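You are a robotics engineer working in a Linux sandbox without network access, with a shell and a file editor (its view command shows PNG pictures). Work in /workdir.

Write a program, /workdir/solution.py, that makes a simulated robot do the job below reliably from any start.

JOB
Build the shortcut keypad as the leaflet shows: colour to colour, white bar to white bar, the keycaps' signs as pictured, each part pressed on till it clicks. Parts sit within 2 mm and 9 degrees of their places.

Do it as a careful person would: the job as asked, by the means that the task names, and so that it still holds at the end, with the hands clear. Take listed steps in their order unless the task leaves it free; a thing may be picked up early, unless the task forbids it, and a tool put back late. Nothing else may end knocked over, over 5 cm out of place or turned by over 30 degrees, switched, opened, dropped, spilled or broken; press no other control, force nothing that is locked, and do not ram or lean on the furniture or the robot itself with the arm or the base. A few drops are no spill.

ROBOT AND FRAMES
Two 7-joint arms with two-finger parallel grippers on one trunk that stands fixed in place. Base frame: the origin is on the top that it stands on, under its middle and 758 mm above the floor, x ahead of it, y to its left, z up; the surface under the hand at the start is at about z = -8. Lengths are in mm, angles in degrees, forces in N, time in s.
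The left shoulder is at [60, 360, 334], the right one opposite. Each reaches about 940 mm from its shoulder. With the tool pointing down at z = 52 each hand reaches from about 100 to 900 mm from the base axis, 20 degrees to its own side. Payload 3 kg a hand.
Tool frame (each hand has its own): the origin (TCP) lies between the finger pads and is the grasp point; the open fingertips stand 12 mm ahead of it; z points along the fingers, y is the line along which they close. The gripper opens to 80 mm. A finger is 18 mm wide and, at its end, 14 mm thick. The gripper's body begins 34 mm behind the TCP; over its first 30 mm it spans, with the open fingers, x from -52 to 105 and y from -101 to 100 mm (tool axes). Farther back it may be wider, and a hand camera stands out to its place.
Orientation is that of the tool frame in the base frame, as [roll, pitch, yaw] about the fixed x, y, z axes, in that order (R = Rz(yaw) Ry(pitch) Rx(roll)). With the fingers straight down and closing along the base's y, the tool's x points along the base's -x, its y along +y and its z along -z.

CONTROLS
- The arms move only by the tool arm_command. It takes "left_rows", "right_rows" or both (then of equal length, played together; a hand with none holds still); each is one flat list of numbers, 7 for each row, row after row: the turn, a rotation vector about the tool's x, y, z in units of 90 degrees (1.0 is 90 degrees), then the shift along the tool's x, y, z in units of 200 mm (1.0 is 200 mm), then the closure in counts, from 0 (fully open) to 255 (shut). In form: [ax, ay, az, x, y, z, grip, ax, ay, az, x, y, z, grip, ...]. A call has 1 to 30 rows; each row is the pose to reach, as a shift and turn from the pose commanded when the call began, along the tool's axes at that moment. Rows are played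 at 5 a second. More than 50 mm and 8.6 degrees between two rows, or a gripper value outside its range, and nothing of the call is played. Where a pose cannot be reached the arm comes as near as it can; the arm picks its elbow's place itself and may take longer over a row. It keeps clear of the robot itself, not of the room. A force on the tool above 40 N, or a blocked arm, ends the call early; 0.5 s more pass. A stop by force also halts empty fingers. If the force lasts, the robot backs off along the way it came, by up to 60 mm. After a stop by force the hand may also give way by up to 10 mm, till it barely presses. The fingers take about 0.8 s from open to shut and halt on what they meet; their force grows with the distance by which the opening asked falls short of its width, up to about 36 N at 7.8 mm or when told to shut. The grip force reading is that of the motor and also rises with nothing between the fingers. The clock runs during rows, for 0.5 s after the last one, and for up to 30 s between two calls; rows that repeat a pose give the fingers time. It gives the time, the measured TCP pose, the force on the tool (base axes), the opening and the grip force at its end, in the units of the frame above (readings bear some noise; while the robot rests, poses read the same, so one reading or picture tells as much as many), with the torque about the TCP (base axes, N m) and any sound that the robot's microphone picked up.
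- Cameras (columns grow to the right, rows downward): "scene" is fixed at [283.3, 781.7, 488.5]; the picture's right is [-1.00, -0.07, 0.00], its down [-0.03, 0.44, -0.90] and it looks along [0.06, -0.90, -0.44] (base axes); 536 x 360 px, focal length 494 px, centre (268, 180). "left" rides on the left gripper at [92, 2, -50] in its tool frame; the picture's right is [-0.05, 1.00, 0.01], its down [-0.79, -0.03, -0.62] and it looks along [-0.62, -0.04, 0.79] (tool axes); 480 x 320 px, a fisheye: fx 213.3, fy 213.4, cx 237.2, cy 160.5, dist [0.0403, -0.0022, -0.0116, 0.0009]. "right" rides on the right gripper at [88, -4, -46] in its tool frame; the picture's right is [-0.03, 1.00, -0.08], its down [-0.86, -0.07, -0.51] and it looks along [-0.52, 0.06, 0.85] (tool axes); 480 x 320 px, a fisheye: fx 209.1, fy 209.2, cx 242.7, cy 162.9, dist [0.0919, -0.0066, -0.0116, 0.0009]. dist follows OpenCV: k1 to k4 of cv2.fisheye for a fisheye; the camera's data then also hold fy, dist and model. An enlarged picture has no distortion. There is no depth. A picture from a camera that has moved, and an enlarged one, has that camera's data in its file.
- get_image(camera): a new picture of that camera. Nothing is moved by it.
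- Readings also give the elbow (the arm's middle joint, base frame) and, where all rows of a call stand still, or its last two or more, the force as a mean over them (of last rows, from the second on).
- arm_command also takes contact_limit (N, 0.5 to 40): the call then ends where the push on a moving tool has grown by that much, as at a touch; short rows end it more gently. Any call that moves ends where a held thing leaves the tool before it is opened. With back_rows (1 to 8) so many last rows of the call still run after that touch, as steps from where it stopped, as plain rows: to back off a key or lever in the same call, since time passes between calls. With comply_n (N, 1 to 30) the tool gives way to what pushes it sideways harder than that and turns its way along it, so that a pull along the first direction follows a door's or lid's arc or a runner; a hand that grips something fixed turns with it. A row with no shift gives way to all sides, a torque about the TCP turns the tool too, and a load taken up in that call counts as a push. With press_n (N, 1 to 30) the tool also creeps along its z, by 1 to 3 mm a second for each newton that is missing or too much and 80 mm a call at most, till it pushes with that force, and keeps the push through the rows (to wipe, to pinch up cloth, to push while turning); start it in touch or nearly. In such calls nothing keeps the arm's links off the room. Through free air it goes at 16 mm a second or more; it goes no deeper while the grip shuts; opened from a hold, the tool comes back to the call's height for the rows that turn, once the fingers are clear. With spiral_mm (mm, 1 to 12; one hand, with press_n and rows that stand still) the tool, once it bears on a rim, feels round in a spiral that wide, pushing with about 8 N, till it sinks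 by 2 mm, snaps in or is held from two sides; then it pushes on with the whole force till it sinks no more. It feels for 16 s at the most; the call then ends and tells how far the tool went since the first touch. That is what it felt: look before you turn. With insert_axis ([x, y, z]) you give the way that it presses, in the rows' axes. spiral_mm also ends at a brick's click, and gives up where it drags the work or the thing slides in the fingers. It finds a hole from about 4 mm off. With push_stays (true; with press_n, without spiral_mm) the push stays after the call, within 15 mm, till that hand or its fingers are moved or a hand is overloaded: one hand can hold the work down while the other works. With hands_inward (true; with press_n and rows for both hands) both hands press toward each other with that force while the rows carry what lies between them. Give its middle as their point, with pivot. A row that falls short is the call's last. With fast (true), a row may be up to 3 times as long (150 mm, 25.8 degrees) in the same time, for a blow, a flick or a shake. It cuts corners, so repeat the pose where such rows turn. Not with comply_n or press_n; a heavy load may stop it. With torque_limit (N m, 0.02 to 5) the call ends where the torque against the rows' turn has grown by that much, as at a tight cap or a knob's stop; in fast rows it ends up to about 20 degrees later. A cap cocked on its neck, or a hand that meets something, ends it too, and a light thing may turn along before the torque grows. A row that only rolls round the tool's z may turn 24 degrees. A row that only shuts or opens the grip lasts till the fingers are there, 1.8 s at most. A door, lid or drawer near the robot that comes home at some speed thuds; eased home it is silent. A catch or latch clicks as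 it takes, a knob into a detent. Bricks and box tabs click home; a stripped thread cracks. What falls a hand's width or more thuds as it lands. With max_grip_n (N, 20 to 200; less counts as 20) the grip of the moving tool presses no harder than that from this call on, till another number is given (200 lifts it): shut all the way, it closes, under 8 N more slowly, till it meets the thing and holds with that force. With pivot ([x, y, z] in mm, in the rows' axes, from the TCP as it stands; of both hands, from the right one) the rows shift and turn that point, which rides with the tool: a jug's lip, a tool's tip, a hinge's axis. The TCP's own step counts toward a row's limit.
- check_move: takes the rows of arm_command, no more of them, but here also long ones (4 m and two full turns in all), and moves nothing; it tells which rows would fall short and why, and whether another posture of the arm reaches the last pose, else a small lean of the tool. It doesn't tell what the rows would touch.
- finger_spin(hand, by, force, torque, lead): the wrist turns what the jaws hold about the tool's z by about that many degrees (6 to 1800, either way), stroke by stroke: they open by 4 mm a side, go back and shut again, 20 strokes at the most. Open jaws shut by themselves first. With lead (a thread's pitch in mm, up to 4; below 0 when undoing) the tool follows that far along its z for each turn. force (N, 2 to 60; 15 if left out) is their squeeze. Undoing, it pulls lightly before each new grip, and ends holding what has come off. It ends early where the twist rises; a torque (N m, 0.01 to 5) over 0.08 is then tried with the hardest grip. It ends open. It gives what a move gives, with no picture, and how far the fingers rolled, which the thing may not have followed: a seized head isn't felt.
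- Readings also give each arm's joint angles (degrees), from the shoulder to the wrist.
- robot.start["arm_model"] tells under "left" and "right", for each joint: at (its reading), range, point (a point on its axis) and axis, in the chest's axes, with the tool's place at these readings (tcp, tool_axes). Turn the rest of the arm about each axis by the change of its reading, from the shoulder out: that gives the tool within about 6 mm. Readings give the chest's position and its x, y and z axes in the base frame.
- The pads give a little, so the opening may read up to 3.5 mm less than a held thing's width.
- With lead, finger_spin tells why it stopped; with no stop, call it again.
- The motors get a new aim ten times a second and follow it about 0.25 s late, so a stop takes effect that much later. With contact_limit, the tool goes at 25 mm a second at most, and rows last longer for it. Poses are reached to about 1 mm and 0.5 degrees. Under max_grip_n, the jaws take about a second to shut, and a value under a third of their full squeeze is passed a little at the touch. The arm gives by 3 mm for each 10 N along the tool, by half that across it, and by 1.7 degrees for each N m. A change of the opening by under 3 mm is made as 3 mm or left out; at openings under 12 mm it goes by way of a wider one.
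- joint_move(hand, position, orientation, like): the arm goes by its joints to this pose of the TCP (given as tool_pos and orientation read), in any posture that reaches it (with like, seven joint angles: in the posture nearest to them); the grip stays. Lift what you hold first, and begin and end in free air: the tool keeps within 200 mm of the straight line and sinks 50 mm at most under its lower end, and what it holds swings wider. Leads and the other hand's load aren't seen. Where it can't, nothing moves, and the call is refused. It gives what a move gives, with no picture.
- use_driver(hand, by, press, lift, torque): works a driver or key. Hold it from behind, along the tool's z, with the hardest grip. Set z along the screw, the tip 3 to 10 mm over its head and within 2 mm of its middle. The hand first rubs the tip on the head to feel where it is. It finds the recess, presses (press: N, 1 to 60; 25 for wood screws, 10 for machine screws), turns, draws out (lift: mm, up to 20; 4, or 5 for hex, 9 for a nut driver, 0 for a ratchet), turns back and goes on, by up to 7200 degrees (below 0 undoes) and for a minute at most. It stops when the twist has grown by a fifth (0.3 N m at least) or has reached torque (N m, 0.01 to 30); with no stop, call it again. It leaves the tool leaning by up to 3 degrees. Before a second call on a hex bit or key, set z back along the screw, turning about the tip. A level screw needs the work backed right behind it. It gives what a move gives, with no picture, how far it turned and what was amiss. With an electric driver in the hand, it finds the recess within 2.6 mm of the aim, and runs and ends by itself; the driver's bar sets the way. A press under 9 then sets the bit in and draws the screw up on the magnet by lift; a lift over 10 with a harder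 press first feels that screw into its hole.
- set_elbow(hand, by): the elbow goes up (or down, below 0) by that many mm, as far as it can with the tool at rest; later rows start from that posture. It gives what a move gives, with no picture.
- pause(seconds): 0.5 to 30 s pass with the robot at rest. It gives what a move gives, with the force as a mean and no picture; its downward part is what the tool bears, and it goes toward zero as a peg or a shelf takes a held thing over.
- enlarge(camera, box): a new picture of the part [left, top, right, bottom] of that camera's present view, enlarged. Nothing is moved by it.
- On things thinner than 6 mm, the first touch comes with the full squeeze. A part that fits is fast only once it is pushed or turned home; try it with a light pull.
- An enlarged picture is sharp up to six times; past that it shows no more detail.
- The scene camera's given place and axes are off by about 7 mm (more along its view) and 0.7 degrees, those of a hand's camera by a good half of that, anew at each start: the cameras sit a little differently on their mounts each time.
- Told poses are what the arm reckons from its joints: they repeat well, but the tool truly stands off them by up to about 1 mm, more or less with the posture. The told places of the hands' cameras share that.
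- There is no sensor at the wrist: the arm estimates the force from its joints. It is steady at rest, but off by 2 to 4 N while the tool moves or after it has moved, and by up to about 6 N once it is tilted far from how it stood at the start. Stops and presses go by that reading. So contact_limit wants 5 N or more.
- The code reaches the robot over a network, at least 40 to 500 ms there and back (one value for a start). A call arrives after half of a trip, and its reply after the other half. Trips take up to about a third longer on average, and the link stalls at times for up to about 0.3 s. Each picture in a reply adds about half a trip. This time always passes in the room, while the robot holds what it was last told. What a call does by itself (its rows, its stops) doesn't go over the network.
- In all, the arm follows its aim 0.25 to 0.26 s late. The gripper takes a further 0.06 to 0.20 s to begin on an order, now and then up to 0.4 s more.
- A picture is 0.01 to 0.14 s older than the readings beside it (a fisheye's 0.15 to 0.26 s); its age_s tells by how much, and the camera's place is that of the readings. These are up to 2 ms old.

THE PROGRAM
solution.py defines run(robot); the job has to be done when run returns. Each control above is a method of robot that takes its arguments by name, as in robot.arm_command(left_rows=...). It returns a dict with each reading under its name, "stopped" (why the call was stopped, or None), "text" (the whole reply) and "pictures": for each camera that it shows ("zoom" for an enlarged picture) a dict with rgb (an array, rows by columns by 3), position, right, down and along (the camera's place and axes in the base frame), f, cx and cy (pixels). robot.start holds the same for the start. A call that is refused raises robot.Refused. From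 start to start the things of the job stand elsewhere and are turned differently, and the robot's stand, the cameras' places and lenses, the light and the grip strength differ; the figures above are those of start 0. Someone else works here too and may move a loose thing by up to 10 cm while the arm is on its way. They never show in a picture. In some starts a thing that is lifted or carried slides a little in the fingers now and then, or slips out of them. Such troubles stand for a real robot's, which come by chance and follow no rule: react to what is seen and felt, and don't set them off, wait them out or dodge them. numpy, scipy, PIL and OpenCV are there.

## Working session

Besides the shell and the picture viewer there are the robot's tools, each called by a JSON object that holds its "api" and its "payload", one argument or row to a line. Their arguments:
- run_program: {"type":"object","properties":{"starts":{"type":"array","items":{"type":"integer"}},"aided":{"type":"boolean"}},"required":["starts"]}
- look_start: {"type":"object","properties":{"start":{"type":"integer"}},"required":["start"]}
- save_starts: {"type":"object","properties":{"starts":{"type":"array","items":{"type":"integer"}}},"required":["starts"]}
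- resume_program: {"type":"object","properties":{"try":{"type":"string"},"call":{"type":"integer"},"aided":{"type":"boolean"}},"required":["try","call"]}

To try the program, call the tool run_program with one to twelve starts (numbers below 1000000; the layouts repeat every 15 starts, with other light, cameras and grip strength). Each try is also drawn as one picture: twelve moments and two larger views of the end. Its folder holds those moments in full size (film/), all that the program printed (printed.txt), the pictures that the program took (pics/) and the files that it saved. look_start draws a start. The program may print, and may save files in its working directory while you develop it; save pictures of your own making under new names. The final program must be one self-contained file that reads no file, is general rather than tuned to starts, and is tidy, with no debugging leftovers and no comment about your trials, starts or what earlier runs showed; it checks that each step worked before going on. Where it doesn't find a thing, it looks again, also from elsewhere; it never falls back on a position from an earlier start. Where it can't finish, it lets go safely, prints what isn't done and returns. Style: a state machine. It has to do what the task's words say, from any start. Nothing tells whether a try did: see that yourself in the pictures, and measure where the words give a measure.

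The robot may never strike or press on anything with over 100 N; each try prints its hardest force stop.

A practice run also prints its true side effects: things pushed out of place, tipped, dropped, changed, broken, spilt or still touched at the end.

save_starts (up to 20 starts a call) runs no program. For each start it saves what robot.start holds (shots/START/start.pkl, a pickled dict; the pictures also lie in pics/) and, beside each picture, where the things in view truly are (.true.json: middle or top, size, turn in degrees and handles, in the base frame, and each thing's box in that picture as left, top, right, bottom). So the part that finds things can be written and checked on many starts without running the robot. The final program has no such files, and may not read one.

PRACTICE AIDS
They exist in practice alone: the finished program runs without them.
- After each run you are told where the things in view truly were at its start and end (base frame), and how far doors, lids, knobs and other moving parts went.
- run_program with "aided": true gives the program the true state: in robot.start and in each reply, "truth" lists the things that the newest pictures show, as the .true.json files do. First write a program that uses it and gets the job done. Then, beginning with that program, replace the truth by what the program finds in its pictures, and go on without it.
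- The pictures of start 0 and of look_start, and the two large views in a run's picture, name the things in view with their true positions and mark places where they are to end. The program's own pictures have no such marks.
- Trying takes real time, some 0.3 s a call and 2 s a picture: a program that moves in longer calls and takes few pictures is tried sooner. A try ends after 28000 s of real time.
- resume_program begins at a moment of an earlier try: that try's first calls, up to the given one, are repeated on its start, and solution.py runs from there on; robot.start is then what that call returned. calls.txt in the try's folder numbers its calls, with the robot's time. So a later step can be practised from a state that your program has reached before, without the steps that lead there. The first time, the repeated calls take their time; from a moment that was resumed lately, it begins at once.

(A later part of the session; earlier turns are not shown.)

View /workdir/v/a.png

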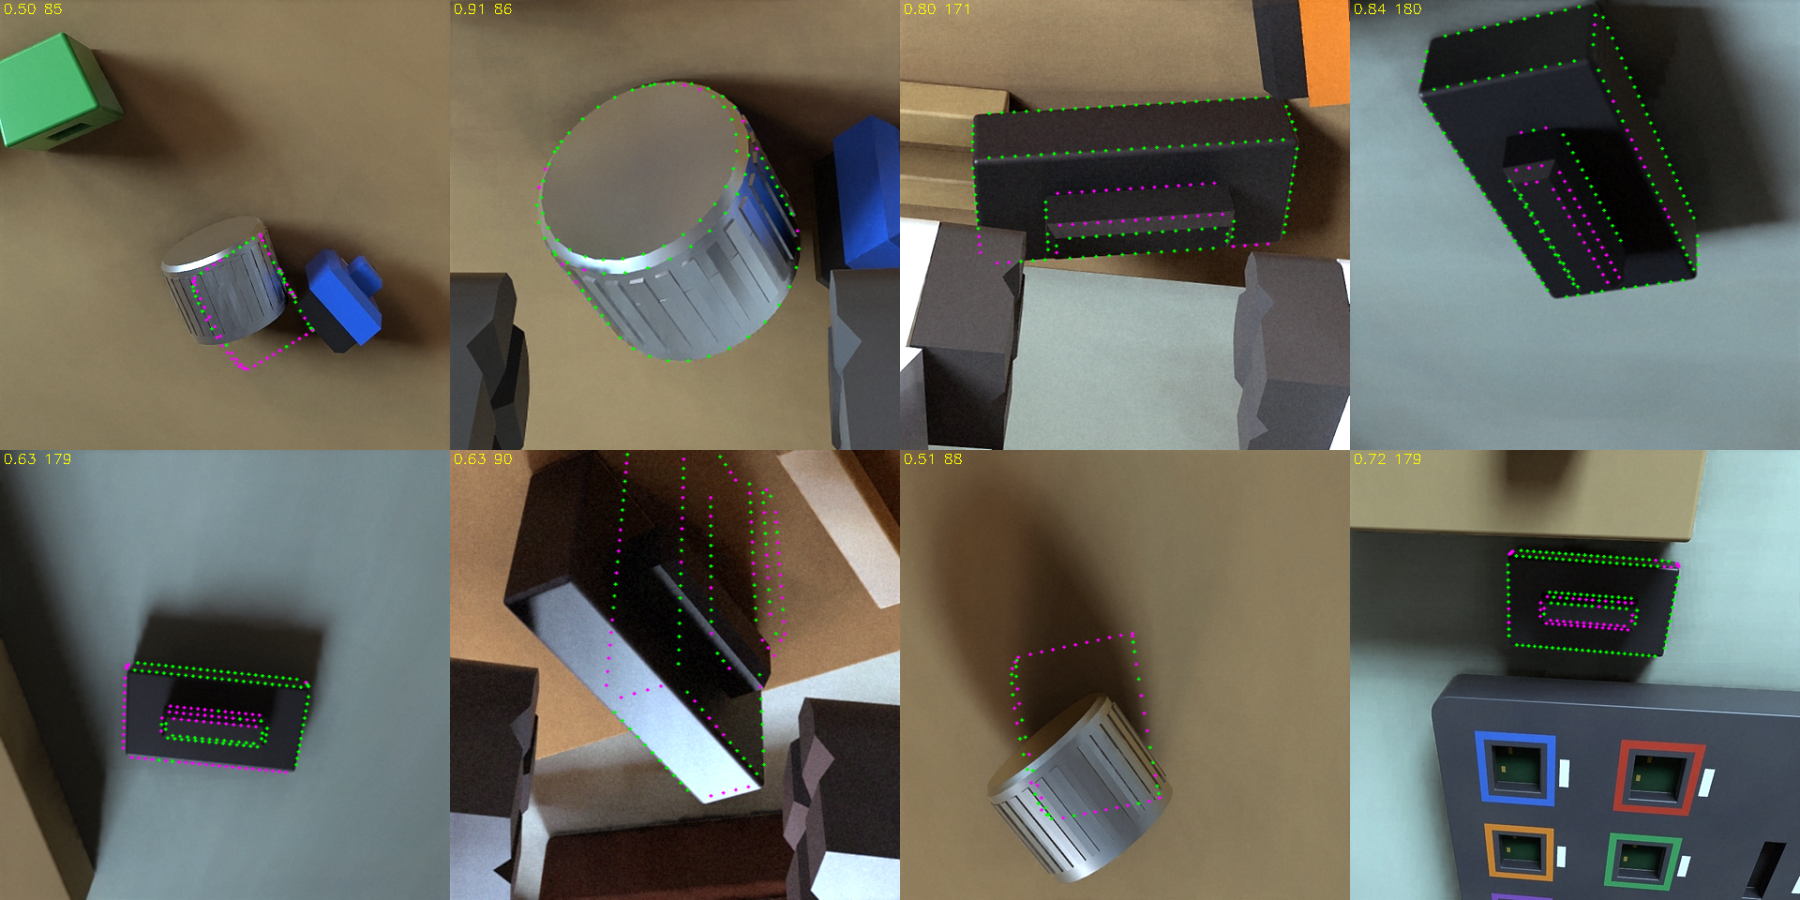

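```bash
cd /workdir && ls && wc -l src/*.py && cat mk.sh sub.py && cat src/a_geom.py src/b_shape.py src/c_kit.py
```

```text
__pycache__
ba.py
cal13.npy
cal13.pkl
dev.py
e.py
exp1.py
exp2.py
k1.py
ld.py
lg.sh
lib0.py
m1.py
m2.py
meas.py
meas_case.py
mk.sh
mont.py
off.py
pics
pm.py
rect.py
rp.py
runs
shots
sm.sh
solution.py
solution_040.py
src
src_023
src_031
src_036
start0
sub.py
survey.py
t1.py
t10.py
t11.py
t12.py
t13.py
t14.py
t15.py
t16.py
t17.py
t18.py
t19.py
t2.py
t20.py
t21.py
t22.py
t23.py
t24.py
t25.py
t26.py
t27.py
t28.py
t29.py
t3.py
t30.py
t31.py
t4.py
t5.py
t6.py
t7.py
t8.py
t9.py
tab.py
v
views13.pkl
x1.py
x2.py
x3.py
x4.py
x5.py
x6.py
x7.py
x8.py
   84 src/a_geom.py
   89 src/b_shape.py
  124 src/c_kit.py
  223 src/d_fit.py
  112 src/e_spot.py
  257 src/f_arm.py
  230 src/g_bench.py
  238 src/h_plan.py
  508 src/i_job.py
 1865 total
#!/bin/sh
cd /workdir; if [ "$1" = final ]; then cat src/[a-z]_*.py > solution.py; else cat src/[a-z]_*.py dev.py $1 > solution.py; fi; python -m py_compile solution.py && wc -l solution.py
def sub(f,a,b):
    s=open(f).read(); assert s.count(a)==1,(f,a,s.count(a)); open(f,'w').write(s.replace(a,b))
def between(f,a,b,new):
    s=open(f).read(); assert s.count(a)==1,(f,a,s.count(a)); i=s.index(a); j=s.index(b,i+1) if b else len(s); open(f,'w').write(s[:i]+new+s[j:])
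import itertools
from collections import namedtuple
from contextlib import suppress

import cv2
import numpy as np
from numpy.lib.stride_tricks import sliding_window_view
from scipy.ndimage import gaussian_filter1d
from scipy.optimize import least_squares, linear_sum_assignment
from scipy.spatial import ConvexHull, cKDTree
from scipy.spatial.transform import Rotation


# ---------------------------------------------------------------- geometry

inv = np.linalg.inv
norm = np.linalg.norm


def unit(v):
    v = np.asarray(v, float)
    return v / np.maximum(np.linalg.norm(v, axis=-1, keepdims=True), 1e-9)


def wrap(angle, period=360.0):
    return (angle + period / 2) % period - period / 2


def frame(shift=(0, 0, 0), turn=(0, 0, 0)):
    """A 4 x 4 pose from a shift (mm) and a rotation vector (degrees)."""
    pose = np.eye(4)
    pose[:3, :3] = cv2.Rodrigues(np.radians(np.asarray(turn, float)))[0]
    pose[:3, 3] = shift
    return pose


def upright(position, yaw):
    return frame(position, (0, 0, yaw))


def scaled(size):
    return np.diag([size, size, size, 1.0])


def apply(pose, points):
    return np.asarray(points, float) @ pose[:3, :3].T + pose[:3, 3]


def turn_of(pose):
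    return Rotation.from_matrix(pose[:3, :3]).as_rotvec(degrees=True)


def yaw_of(pose):
    return np.degrees(np.arctan2(pose[1, 0] - pose[0, 1], pose[0, 0] + pose[1, 1]))


def tilt_of(pose):
    return np.degrees(np.arccos(np.clip(pose[2, 2], -1, 1)))


def bearing(v):
    return np.degrees(np.arctan2(v[1], v[0]))


def raised(pose, by):
    return frame((0, 0, by)) @ pose


def at_height(pose, z):
    return raised(pose, z - pose[2, 3])


def spun(pose, yaw):
    return pose @ upright((0, 0, 0), yaw)


def alike(first, second, distance, angle):
    step = inv(first) @ second
    return norm(step[:3, 3]) <= distance and np.trace(step[:3, :3]) >= 1 + 2 * np.cos(np.radians(angle))


def around(point, radius):
    return point + radius * np.vstack([np.eye(3), -np.eye(3)])


# ---------------------------------------------------------------- edge models

PAINT = {"red": (190, 52, 48), "green": (55, 160, 75), "yellow": (210, 170, 42),
         "blue": (45, 90, 200), "orange": (215, 103, 47), "purple": (118, 68, 180),
         "white": (235, 235, 235), "dark": (68, 68, 70), "black": (30, 30, 32)}
CHROMA = unit([[2, -1, -1], [0, 1, -1]]).T.astype(np.float32)


def chroma_of(colour):
    return 0.8 * np.log(np.add(PAINT[colour], 20.0)) @ CHROMA


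def contrasts(inside, outside="dark"):
    """Directions, in log colour, of the step into a paint from another: in plain light and under glare."""
    step = np.log(np.add(PAINT[inside], 20.0) / np.add(PAINT[outside], 20.0))
    hue = step - step.mean()
    return unit([step if inside in ("white", "black") else hue, hue if norm(hue) > 0.1 else step])


def oblong(width, depth, z, x=0.0, y=0.0):
    return np.array([[x + a * width / 2, y + b * depth / 2, z]
                     for a, b in ((-1, -1), (1, -1), (1, 1), (-1, 1))])


def disc(radius, z, x=0.0, y=0.0, sides=32):
    a = np.arange(sides) * 2 * np.pi / sides
    return np.c_[x + radius * np.cos(a), y + radius * np.sin(a), np.full(sides, z)]


def rim(corners):
    return np.vstack(np.linspace(corners, np.roll(corners, 1, 0), 40))


def cross(span, stroke, z):
    arm = np.array([[stroke, -stroke, 0], [span, -stroke, 0], [span, stroke, 0]]) / 2
    return np.vstack([apply(upright((0, 0, z), a), arm) for a in (0, 90, 180, 270)])


class Shape:
    """Points along a thing's edges, and the convex solids that can hide edges."""

    def __init__(self, spacing):
        self.spacing = spacing
        self.tints = [None]
        self.solids = []
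        self.corners = np.zeros((0, 3))
        self.table = np.zeros((0, 18))

    def edge(self, a, b, inward, faces, tint, rounding=0.0, crease=True):
        if tint not in self.tints:
            self.tints.append(tint)
        a, b = np.asarray(a, float), np.asarray(b, float)
        count = max(1, int(norm(b - a) / self.spacing))
        rest = np.r_[unit(b - a), unit(inward), faces[0], faces[1], self.tints.index(tint), rounding, crease]
        rows = [np.r_[a + (b - a) * (k + 1) / (count + 1), rest] for k in range(count)]
        self.table = np.vstack([self.table, rows])

    def mark(self, corners, tint=None):
        """A flat marking; its corners run anticlockwise as seen from outside."""
        following = np.roll(corners, -1, axis=0)
        face = unit(np.cross(corners, following).sum(0))
        for a, b in zip(corners, following):
            self.edge(a, b, np.cross(face, b - a), (face, face), tint)

    def solid(self, rings, tint=None, rounding=0.0, creases=False, edges=True):
        """A convex body through level rings of corners, lowest first."""
        corners = np.vstack(rings)
        self.corners = np.vstack([self.corners, corners])
        walls = np.unique(ConvexHull(corners).equations.round(5), axis=0)
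        self.solids.append(walls)
        if not edges:
            return
        middle, n = corners.mean(0), len(rings[0])
        faces = [unit(np.cross(np.roll(low, -1, axis=0) - low, high - low)) for low, high in zip(rings, rings[1:])]
        faces = [np.tile([0, 0, -1.0], (n, 1))] + faces + [np.tile([0, 0, 1.0], (n, 1))]
        for k, ring in enumerate(rings):
            for i in range(n):
                a, b = ring[i], ring[(i + 1) % n]
                self.edge(a, b, middle - a, (faces[k][i], faces[k + 1][i]), tint, rounding, creases)
                if k:
                    self.edge(rings[k - 1][i], a, middle - a, (faces[k][i - 1], faces[k][i]),
                              tint, rounding, creases and n == 4)

    def plug(self, rings):
        """A dark body under a part; it lies in shadow, and so has no edges, unless it is seen from below."""
        self.solid(rings, edges=False)
        for ring in rings:
            self.mark(ring[::-1])


# ---------------------------------------------------------------- the kit
# Sizes are nominal (mm); the kit's true size is measured. The case's frame lies in its printed marks, on the
# green socket, with x toward the knobs. A part's frame lies in its foot and is parallel to it once the part sits.

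SOCKETS = {"yellow": (31.0, 0.0), "green": (0.0, 0.0), "red": (-31.0, 0.0),
           "purple": (31.0, -40.68), "orange": (0.0, -40.68), "blue": (-31.0, -40.68)}
SLOT = (0.0, 39.6)
SHAFTS = ((72.66, 25.18), (72.66, -31.01))
FLOORS = (3.6, -0.3, -20.3, 10.1)  # the parts' board, the case's top, the desk, a seated switch's top
TIPPED = 8
LYING_TILTS = {"display": (39, 90, 180), "switch": (77, 90, 136), "keycap": (98.5, 180), "knob": (90,)}
LEANING_TILTS = (20, 42, 64, 115, 160)
MARKS = oblong(92, 114, 0, 0, 1)
CASE_TOP = oblong(144.9, 119.6, -0.3, 21.4, -4.09)
CASE_RIM = np.vstack([rim(CASE_TOP), *(disc(3, 12, *xy, 8) for xy in SHAFTS)])


def case_shape():
    shape = Shape(3.1)
    for colour, (x, y) in SOCKETS.items():
        shape.mark(oblong(22.75, 22.75, 0, x, y), (colour, "dark"))
        shape.mark(oblong(17.93, 17.93, 0, x, y), ("dark", colour))
        shape.mark(oblong(8.8, 2.8, 0, x, y + 14.05), ("white", "dark"))
    shape.mark(oblong(15.6, 2.8, 0, 0, 52.79), ("white", "dark"))
    shape.solid([CASE_TOP - (0, 0, 20), CASE_TOP], edges=False)
    for x, y in SHAFTS:
        shape.solid([disc(3.2, z, x, y, 8) for z in (-0.3, 12.56)], edges=False)
    return shape


def switch_shape(colour):
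    shape = Shape(1.37)
    shape.solid([oblong(15.19, 15.19, 4.7), oblong(15.19, 15.19, 9.71), oblong(11.95, 11.95, 11.29)], (colour,))
    shape.solid([oblong(5.88, 5.88, 11.29), oblong(5.88, 5.88, 14.26), oblong(4.44, 4.44, 14.94)], creases=True)
    shape.plug([oblong(11.6, 11.6, 0), oblong(13.59, 13.59, 1.2), oblong(13.59, 13.59, 4.7)])
    shape.mark(oblong(11.95, 11.95, 11.29))
    shape.mark(cross(3.81, 0.91, 15.1), ("black", colour))
    shape.mark(oblong(8.76, 2.4, 11.45, 0, 4.64), ("white", colour))
    shape.mark(apply(frame((0, 7.7, 7.42), (-90, 0, 0)), oblong(8.9, 3.55, 0)), ("white", colour))
    return shape


def cap_shape(colour):
    shape, z = Shape(1.27), 11.11
    shape.solid([oblong(15.36, 15.36, 0.44), oblong(12.47, 12.47, 10.02)], (colour,), 1.0)
    signs = {"red": [oblong(5.89, 5.89, z)], "green": [np.array([[-2.17, -2.99, z], [2.81, 0, z], [-2.17, 2.99, z]])],
             "yellow": [oblong(2.07, 6.34, z, x) for x in (-1.93, 1.93)], "blue": [oblong(7.82, 2.0, z)],
             "orange": [cross(7.85, 2.04, z)], "purple": [disc(3.22, z, sides=20)]}
    for sign in signs[colour]:
        shape.mark(sign, ("white", colour))
    shape.mark(oblong(7.1, 7.1, -0.5)[::-1])
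    return shape


def knob_shape():
    shape = Shape(1.5)
    shape.solid([disc(10.2, 0), disc(10.2, 14.71), disc(9.37, 15.52)], creases=True)
    shape.mark(disc(3.05, 0, sides=16)[::-1], ("black", "dark"))
    return shape


def display_shape():
    shape = Shape(1.63)
    shape.solid([oblong(39.47, 18.33, z) for z in (6.77, 13.93)], None, 0.5, True)
    shape.plug([oblong(21.0, 3.6, 0), oblong(23.0, 5.6, 1.2), oblong(23.0, 5.6, 6.3)])
    shape.mark(oblong(15.52, 2.77, 14.8, 0, 6.98), ("white", "dark"))
    shape.mark(oblong(34.92, 12.21, 14.8, 0, -1.73))
    return shape


def finger_shape(gap):
    shape = Shape(1.0)
    for side in (-1, 1):
        pad = [oblong(20, 15, z, 0, side * (gap / 2 + 7)) for z in (12.5, -6)]
        shape.solid(pad, edges=False)
        shape.solid([pad[1], oblong(26, 24, -36, 0, side * (gap / 2 + 30))], edges=False)
    return shape


class Thing:
    """Something with an edge model; pose is where it was last seen, found whether that still holds."""

    def __init__(self, name, shape):
        self.name, self.shape = name, shape
        self.extent = np.ptp(shape.corners, axis=0)
        self.middle = shape.corners.min(0) + self.extent / 2
        self.pose = None
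        self.found = False


class Part(Thing):
    """seat: its foot's place in the case's frame; period: the turn after which it looks the same;
    hold: the fingertips' height over its foot; tip: how far past its middle a leaning pad's lower corner lies;
    travel: how far it goes in from the first possible touch; entry: how far, once it is surely past the rim."""

    def __init__(self, kind, colour, shape, seat, period, hold, tip, travel):
        super().__init__(f"{colour} {kind}" if colour else kind, shape)
        self.kind, self.colour = kind, colour
        self.seat, self.period, self.hold, self.tip = np.array(seat), period, hold, tip
        self.travel, self.entry = travel, 0.88 * travel - 0.8
        self.round = period < 90
        self.seated = False
        self.expected = None
        self.lying, self.leaning = self.attitudes(LYING_TILTS[kind]), self.attitudes(LEANING_TILTS)

    def attitudes(self, tilts):
        """The ways in which the part can be turned at these tilts."""
        return [upright((0, 0, 0), yaw) @ spun(frame(turn=(tilt, 0, 0)), roll) for tilt in tilts
                for roll in range(0, self.period if tilt < 180 else 1, 90) for yaw in range(0, 360, 12)]

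    @property
    def tipped(self):
        return tilt_of(self.pose) > TIPPED


def leaflet_steps():
    """The parts in the leaflet's order: display, switches and keycaps row by row, knobs."""
    periods = {"green": 360, "yellow": 180, "blue": 180}
    return ([Part("display", None, display_shape(), (*SLOT, -6.1), 360, 7.6, 7.5, 5.8)]
            + [Part("switch", c, switch_shape(c), (*xy, -4.9), 360, 6.4, 5, 4.6) for c, xy in SOCKETS.items()]
            + [Part("keycap", c, cap_shape(c), (*xy, 6.8), periods.get(c, 90), 1.2, 0.8, 3.5) for c, xy in SOCKETS.items()]
            + [Part("knob", None, knob_shape(), (*xy, 2.45), 30, 7.0, 8.8, 10.3) for xy in SHAFTS])
```

```bash
cd /workdir && cat src/d_fit.py src/e_spot.py
```

```text
# ---------------------------------------------------------------- pictures and model fitting

GLARE = 200  # next to anything this bright, an edge counts whatever its colours


def camera_pose(picture):
    left, _, right = np.linalg.svd(np.array([picture["right"], picture["down"], picture["along"]], float).T)
    pose = frame(picture["position"])
    pose[:3, :3] = left @ right
    return pose


class Mount:
    """Where a hand's camera sits on the tool: as told, and as calibrated."""

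    def __init__(self, told):
        self.told = told
        self.true = told.copy()
        self.calibrated = False


class View:
    """An enlarged, and so undistorted, picture of a hand's camera."""

    def __init__(self, picture, mount, gap):
        self.rgb = np.ascontiguousarray(picture["rgb"], np.uint8)
        self.f = picture["f"]
        self.centre = np.array([picture["cx"], picture["cy"]]) - 0.5
        self.size = np.array(self.rgb.shape[1::-1])
        self.mount, self.gap = mount, gap
        self.tool = camera_pose(picture) @ inv(mount.told)
        self.log = np.log(self.rgb.astype(np.float32) + np.float32(6 + 0.15 * self.rgb.mean()))

    @property
    def camera(self):
        return self.tool @ self.mount.true

    def pixels(self, local):
        return local[..., :2] / np.maximum(local[..., 2:], 1.0) * self.f + self.centre

    def project(self, points):
        return self.pixels(apply(inv(self.camera), points))

    def on_level(self, pixels, z):
        """Where the rays through these pixels meet the height z."""
        flat = (np.asarray(pixels, float) - self.centre) / self.f
        camera = self.camera
        rays = np.concatenate([flat, np.ones_like(flat[..., :1])], -1) @ camera[:3, :3].T
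        return camera[:3, 3] + rays * (z - camera[2, 3]) / np.minimum(rays[..., 2:], -1e-3)

    def sample(self, image, pixels):
        columns, rows = np.clip(np.rint(pixels), 0, self.size - 1).astype(int).T
        return image[rows, columns]

    def shows(self, pixels, margin=3):
        return ((pixels > margin) & (pixels < self.size - 1 - margin)).all(-1)


def hidden(points, eye, solids):
    """Which points lie behind one of the convex solids, seen from the eye."""
    behind = np.zeros(len(points), bool)
    for walls in solids:
        start = points @ walls[:, :3].T + walls[:, 3] + 0.1
        rise = walls[:, :3] @ eye + walls[:, 3] + 0.1 - start
        meets = -start / np.where(abs(rise) < 1e-9, 1e-9, rise)
        behind |= np.where(rise < 0, meets, 0).max(1, initial=0) < np.where(rise >= 0, meets, 1).min(1, initial=1)
    return behind


class Outline:
    """The edge points of a shape that a view shows; poses are in the camera's frame."""

    def __init__(self, view, shape, pose, blockers=()):
        table, eye = shape.table, inv(pose)[:3, 3]
        sight = unit(eye - table[:, :3])
        first, second = (table[:, 9:12] * sight).sum(1) > 0.03, (table[:, 12:15] * sight).sum(1) > 0.03
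        keep = (first != second) | (first & (table[:, 17] > 0))
        keep[keep] = ~hidden(table[keep, :3], eye, shape.solids)
        facing = keep.sum()
        for other, other_pose in blockers:
            back = inv(other_pose)
            keep[keep] = ~hidden(apply(back @ pose, table[keep, :3]), back[:3, 3], other.solids)
        keep[keep] = view.shows(view.pixels(apply(pose, table[keep, :3])))
        table, sight, outer = table[keep], sight[keep], (first != second)[keep]
        across = unit(np.cross(table[:, 3:6], sight))
        across *= np.sign((across * table[:, 6:9]).sum(1))[:, None]
        bulge = np.where(outer[:, None], -across, unit(table[:, 9:12] + table[:, 12:15]))
        self.view = view
        self.in_sight = keep.sum() / max(facing, 1)
        self.points = table[:, :3] + bulge * table[:, 16:17]
        self.tint = table[:, 15].astype(int)
        self.tints = shape.tints
        self.pixels = self.at(pose)
        along = unit(view.pixels(apply(pose, self.points + 0.1 * table[:, 3:6])) - self.pixels)
        normals = along[:, ::-1] * (1, -1)
        inward = view.pixels(apply(pose, self.points + 0.1 * across)) - self.pixels
        self.normals = normals * np.sign((normals * inward).sum(1))[:, None]
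        depth = apply(pose, self.points)[:, 2].mean() if len(table) else pose[2, 3]
        self.px_per_mm = view.f / max(depth, 20.0)

    def at(self, pose):
        return self.view.pixels(apply(pose, self.points))

    def snap(self, reach):
        """Looks across each edge, up to reach pixels, for the picture's own edge."""
        if not len(self.points):
            self.targets, self.found = self.pixels, np.zeros(0, bool)
            return
        steps = np.arange(-np.ceil(reach) - 4, np.ceil(reach) + 4.1, 0.5)
        along = self.normals[:, ::-1] * (1, -1)
        profile = 0
        for side in np.linspace(-1, 1, 7) * np.clip(0.4 * self.px_per_mm, 1, 4):
            grid = ((self.pixels + side * along)[:, None] + steps[:, None] * self.normals[:, None]).astype(np.float32)
            profile = profile + cv2.remap(self.view.log, grid, None, cv2.INTER_LINEAR, borderMode=cv2.BORDER_REPLICATE)
        slope = gaussian_filter1d(profile, 2.0, axis=1, order=1) * (2 / 7)
        wanted = np.array([contrasts(*t).T if t else np.zeros((3, 2)) for t in self.tints])[self.tint]
        steep = norm(slope, axis=2)
        tinted = (self.tint > 0) & (self.view.sample(self.view.rgb, self.pixels + steps[0] * self.normals).min(1) < GLARE)
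        strength = np.sqrt(steep * np.where(tinted[:, None], (slope @ wanted).max(2).clip(0), steep))
        middle, inner = strength[:, 1:-1], steps[1:-1]
        peaks = (middle >= strength[:, :-2]) & (middle >= strength[:, 2:]) & (abs(inner) <= reach)
        merit = peaks * middle ** 0.7 * np.exp(-0.7 * (inner / reach) ** 2)
        k, rows = merit.argmax(1) + 1, np.arange(len(merit))
        before, top, after = strength[rows, k - 1], strength[rows, k], strength[rows, k + 1]
        offset = steps[k] + 0.25 * np.clip((before - after) / np.minimum(before - 2 * top + after, -1e-9), -1, 1)
        self.targets = self.pixels + offset[:, None] * self.normals
        self.found = peaks[rows, k - 1] & (top > 0.025)

    def errors(self, pose):
        return ((self.at(pose) - self.targets) * self.normals).sum(1)[self.found]

    def agreement(self, pose):
        """The share of the edge points that lie on an edge of the picture; small marks weigh more."""
        close = abs(self.errors(pose)) < max(0.8, 0.2 * self.px_per_mm)
        weights = np.maximum(np.bincount(self.tint), 10.0)[self.tint] ** -0.7
        return weights[self.found][close].sum() / max(weights.sum(), 2)

    def chroma(self, colour):
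        """The colour that the picture has just inside the edges of this paint."""
        painted = np.array([tint is not None and tint[0] == colour for tint in self.tints])[self.tint]
        inside = (self.pixels + 1.2 * self.px_per_mm * self.normals)[painted]
        return np.median(self.view.sample(self.view.log, inside) @ CHROMA, axis=0) if len(inside) else np.zeros(2)


def refine(terms, poses_of, start, spread, reaches=(1.0, 0.6, 0.4, 0.4), centre=None):
    """Moves the parameters till the shapes' edges lie on the pictures' edges.

    terms: (view, shape, blockers); poses_of(parameters) gives each term's pose in its camera's frame;
    spread: how far each parameter is expected to lie from centre (zero if left out).
    Gives the parameters and each term's agreement.
    """
    x, spread = np.array(start, float), np.asarray(spread, float)
    centre = np.zeros(len(x)) if centre is None else centre
    for reach in reaches:
        outlines = [Outline(view, shape, pose, blockers) for (view, shape, blockers), pose in zip(terms, poses_of(x))]
        noise, tolerance = [], []
        for outline in outlines:
            pixels = max(reach * outline.px_per_mm, 1.5 + reach)
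            outline.snap(pixels)
            noise += [max(0.7, 0.12 * outline.px_per_mm)] * outline.found.sum()
            tolerance += [pixels / 4] * outline.found.sum()

        def errors(at):
            return np.concatenate([outline.errors(pose) for outline, pose in zip(outlines, poses_of(at))])

        now = errors(x)
        slopes = np.array([(errors(x + 1e-3 * step) - now) / 1e-3 for step in np.eye(len(x))]).T
        change = np.zeros(len(x))
        for _ in range(6):
            weight = 1 / (1 + ((now + slopes @ change) / tolerance) ** 2) ** 2 / np.square(noise)
            change = -np.linalg.solve(slopes.T * weight @ slopes + np.diag(spread ** -2),
                                      slopes.T @ (weight * now) + (x - centre) / spread ** 2)
        x += change
    return x, [outline.agreement(pose) for outline, pose in zip(outlines, poses_of(x))]


def edge_maps(image, tints):
    """For each tint and each of 16 directions, how much of an edge each pixel has (0 to 1)."""
    image = cv2.GaussianBlur(image, (0, 0), 0.7)
    gx, gy = cv2.Sobel(image, cv2.CV_32F, 1, 0, scale=0.125), cv2.Sobel(image, cv2.CV_32F, 0, 1, scale=0.125)
    maps = np.zeros((len(tints), 16) + image.shape[:2], np.float32)
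    for i, tint in enumerate(tints):
        wanted = contrasts(*tint)[0].astype(np.float32) if tint else None
        dx, dy = (gx @ wanted, gy @ wanted) if tint else (gx, gy)
        slopes = [dx * float(np.cos(k * np.pi / 8)) + dy * float(np.sin(k * np.pi / 8)) for k in range(8)]
        slopes = slopes + [-s for s in slopes] if tint else [norm(s, axis=2) for s in slopes] * 2
        for k in range(16):
            excess = np.maximum(slopes[k] - abs(slopes[(k + 4) % 16]), 0)
            maps[i, k] = excess / (excess + 0.08)
    return maps


def search(view, shape, guesses, reach, grain, blockers=()):
    """Slides each guessed pose (camera frame) over the picture, up to reach mm in steps of grain mm.

    Gives (score, index of the guess, shift in pixels), best first.
    """
    outlines = [Outline(view, shape, guess, blockers) for guess in guesses]
    seen = [outline for outline in outlines if len(outline.points) >= 8]
    if not seen:
        return []
    shrink = max(1.0, grain * seen[0].px_per_mm)
    half = int(np.ceil(reach * seen[0].px_per_mm / shrink))
    every = np.vstack([outline.pixels for outline in seen])
    corner = every.min(0) - (half + 2) * shrink
    extent = np.ceil((every.max(0) - corner) / shrink).astype(int) + half + 3
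    warp = np.array([[shrink, 0, corner[0]], [0, shrink, corner[1]]])
    image = cv2.warpAffine(cv2.GaussianBlur(view.log, (0, 0), 0.4 * shrink), warp, (int(extent[0]), int(extent[1])),
                           flags=cv2.INTER_LINEAR | cv2.WARP_INVERSE_MAP, borderMode=cv2.BORDER_REPLICATE)
    windows = sliding_window_view(edge_maps(image, shape.tints), (2 * half + 1,) * 2, axis=(2, 3))
    results = []
    for index, outline in enumerate(outlines):
        if len(outline.points) < 8:
            continue
        some = np.unique(np.linspace(0, len(outline.points) - 1, 160).astype(int))
        cell = np.rint((outline.pixels[some] - corner) / shrink).astype(int) - half
        way = np.rint(bearing(outline.normals[some].T) / 22.5).astype(int) % 16
        votes = windows[outline.tint[some], way, cell[:, 1], cell[:, 0]].mean(0)
        row, column = np.unravel_index(votes.argmax(), votes.shape)
        results.append((float(votes[row, column]), index, (np.array([column, row]) - half) * shrink))
    return sorted(results, key=lambda result: -result[0])



# ---------------------------------------------------------------- spotting things from far

def blurred(image, sigma):
    return cv2.GaussianBlur(image, (0, 0), sigma)


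class TopView:
    """A view redrawn as seen from straight above, true to size at the height z."""

    GRAIN = 2.0

    def __init__(self, view, z):
        middle = view.on_level(view.size / 2, z)[:2]
        corners = view.on_level(view.size * oblong(1, 1, 0, 0.5, 0.5)[:, :2], z)[:, :2].clip(middle - 350, middle + 350)
        x, y = np.meshgrid(*(np.arange(low, high, self.GRAIN) for low, high in zip(corners.min(0), corners.max(0))))
        self.places = np.dstack([x, y, np.full_like(x, z)])
        pixels = view.project(self.places).astype(np.float32)
        smooth = blurred(view.log, 0.4 * self.GRAIN * view.f / (view.camera[2, 3] - z))
        self.log = cv2.remap(smooth, pixels, None, cv2.INTER_LINEAR, borderMode=cv2.BORDER_REPLICATE)
        self.chroma = self.log @ CHROMA - np.median(view.log @ CHROMA, axis=(0, 1)).clip(-0.12, 0.08)
        self.valid = view.shows(pixels)

    def moved(self, image, offset):
        """At each place, what the image holds this far (mm) from it."""
        warp = np.c_[np.eye(2), -np.rint(offset[:2] / self.GRAIN)]
        return cv2.warpAffine(image, warp, image.shape[1::-1], flags=cv2.INTER_NEAREST, borderMode=cv2.BORDER_REPLICATE)

    def peaks(self, score, least):
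        score = (score * self.valid).astype(np.float32)
        return list(zip(*np.nonzero((score >= cv2.dilate(score, np.ones((15, 15)))) & (score > least))))

    def ring(self, radius):
        """At each place, how much of an edge runs round it at this radius."""
        edges = edge_maps(self.log, [None])[0]
        return np.mean([self.moved(edge, offset) for edge, offset in zip(edges, disc(radius, 0, sides=16))], 0)

    def cases(self):
        """(score, pose) wherever the six colours lie as on the case."""
        wanted = np.array([unit(chroma_of(colour)) for colour in SOCKETS])
        wanted = ((wanted - wanted.mean(0)) / norm(wanted - wanted.mean(0))).astype(np.float32)
        chroma, yaws, scores = blurred(self.chroma, 6 / self.GRAIN), range(0, 360, 5), []
        for yaw in yaws:
            seen = np.array([self.moved(chroma, apply(upright((0, 0, 0), yaw), (*xy, 0))) for xy in SOCKETS.values()])
            seen -= seen.mean(0)
            scores.append(np.einsum("kijc,kc->ij", seen, wanted) / np.sqrt(np.einsum("kijc,kijc->ij", seen, seen) + 0.02))
        best, which = np.max(scores, 0), np.argmax(scores, 0)
        return [(best[at], upright(self.places[at], yaws[which[at]])) for at in self.peaks(best, 0.55)]

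    def parts(self, part):
        """(score, pose) wherever a patch of the part's colour and size stands out."""
        chroma = blurred(self.chroma, 3 / self.GRAIN)
        log = blurred(self.log - 0.85 * self.log.mean(2, keepdims=True), 2.5 / self.GRAIN)
        likeness = grey = np.exp(-(norm(chroma - (-0.03, -0.06), axis=2) / 0.3) ** 2)
        if part.colour:
            paint = chroma_of(part.colour)
            likeness = np.exp(-(chroma @ (unit(paint)[::-1] * (1, -1)) / 0.17) ** 2)
            likeness *= np.clip(chroma @ paint / (0.8 * paint @ paint), 0, 1) ** 2
        if part.kind == "switch":  # a tipped one may show little but its dark base
            brightness = blurred(self.log.mean(2), 3 / self.GRAIN)
            likeness = np.maximum(likeness, grey * np.clip(blurred(brightness, 10 / self.GRAIN) - brightness, 0, 0.3))
        steps = [norm(self.moved(log, offset) - log, axis=2) for offset in disc(part.extent[0] / 2 + 6, 0, sides=12)]
        apart = np.sort(steps, axis=0)[:8].mean(0)
        apart /= apart + 0.25
        score = likeness * ((apart + self.ring(part.extent[0] / 2) - self.ring(4)) / 2 if part.round else apart)
        return [(score[at], frame(self.places[at])) for at in self.peaks(score, 0.08)]


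def densest(spots, near):
    """The middle of the strongest cluster of (score, pose); those far from the point near count less."""
    places = np.array([near] + [pose[:3, 3] for _, pose in spots])
    weights = np.array([0.01] + [score for score, _ in spots]) / (1 + (norm(places - near, axis=1) / 350) ** 4)
    middle = places[((norm(places[:, None] - places, axis=2) < 110) @ weights ** 2).argmax()]
    for _ in range(2):
        middle = np.average(places, 0, weights * (norm(places - middle, axis=1) < 125))
    return middle


def stereo_points(views):
    """Points on the edges of whatever stands about, by matching views from different places."""
    greys, masks = [], []
    for view in views:
        grey = blurred(view.log.mean(2), 0.8)
        greys.append(grey - blurred(grey, 3))
        mask = np.ones(grey.shape, np.uint8)
        corners = view.pixels(apply(inv(view.mount.true), finger_shape(view.gap).corners))
        for finger in np.split(corners.clip(-5000, 5000).astype(np.int32), 2):
            cv2.fillConvexPoly(mask, cv2.convexHull(finger), 0)
        masks.append(cv2.erode(mask, np.ones((15, 15))))
    clouds = []
    for view, grey, mask in zip(views, greys, masks):
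        texture, eye = blurred(grey ** 2, 2.5), view.camera[2, 3]
        heights = eye - 1 / np.linspace(1 / (eye + 50), 1 / (0.35 * eye), 200)
        square, costs = view.size / 2 + oblong(100, 100, 0)[:, :2], []
        for z in heights:
            misfits = []
            for other, other_grey, other_mask in zip(views, greys, masks):
                if other is not view:
                    warp = cv2.getPerspectiveTransform(np.float32(other.project(view.on_level(square, z))), np.float32(square))
                    seen = cv2.warpPerspective(np.where(other_mask, other_grey, 3), warp, grey.shape[::-1], borderValue=3)
                    misfits.append(np.minimum(blurred((seen - grey) ** 2, 2.5) / (texture + 1e-6), 1))
            costs.append(np.uint8(255 * (np.sum(misfits, 0) - np.max(misfits, 0)) / (len(misfits) - 1)))
        rows, columns = np.nonzero((mask > 0) & (texture > 0.007 ** 2))
        costs = np.array([cost[rows, columns] for cost in costs]).T
        best = costs.argmin(1)
        rival = np.where(abs(np.arange(len(heights)) - best[:, None]) > 4, costs, 255).min(1)
        sure = (costs.min(1) < 64) & (costs.min(1) < 0.4 * rival)
        clouds.append(view.on_level(np.c_[columns, rows][sure], heights[best[sure], None]))
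    points = np.vstack(clouds)
    witnesses = sum(cKDTree(cloud).query(points)[0] < 4 for cloud in clouds if len(cloud))
    return np.unique(np.rint(points[witnesses >= 2] / 3), axis=0) * 3
```

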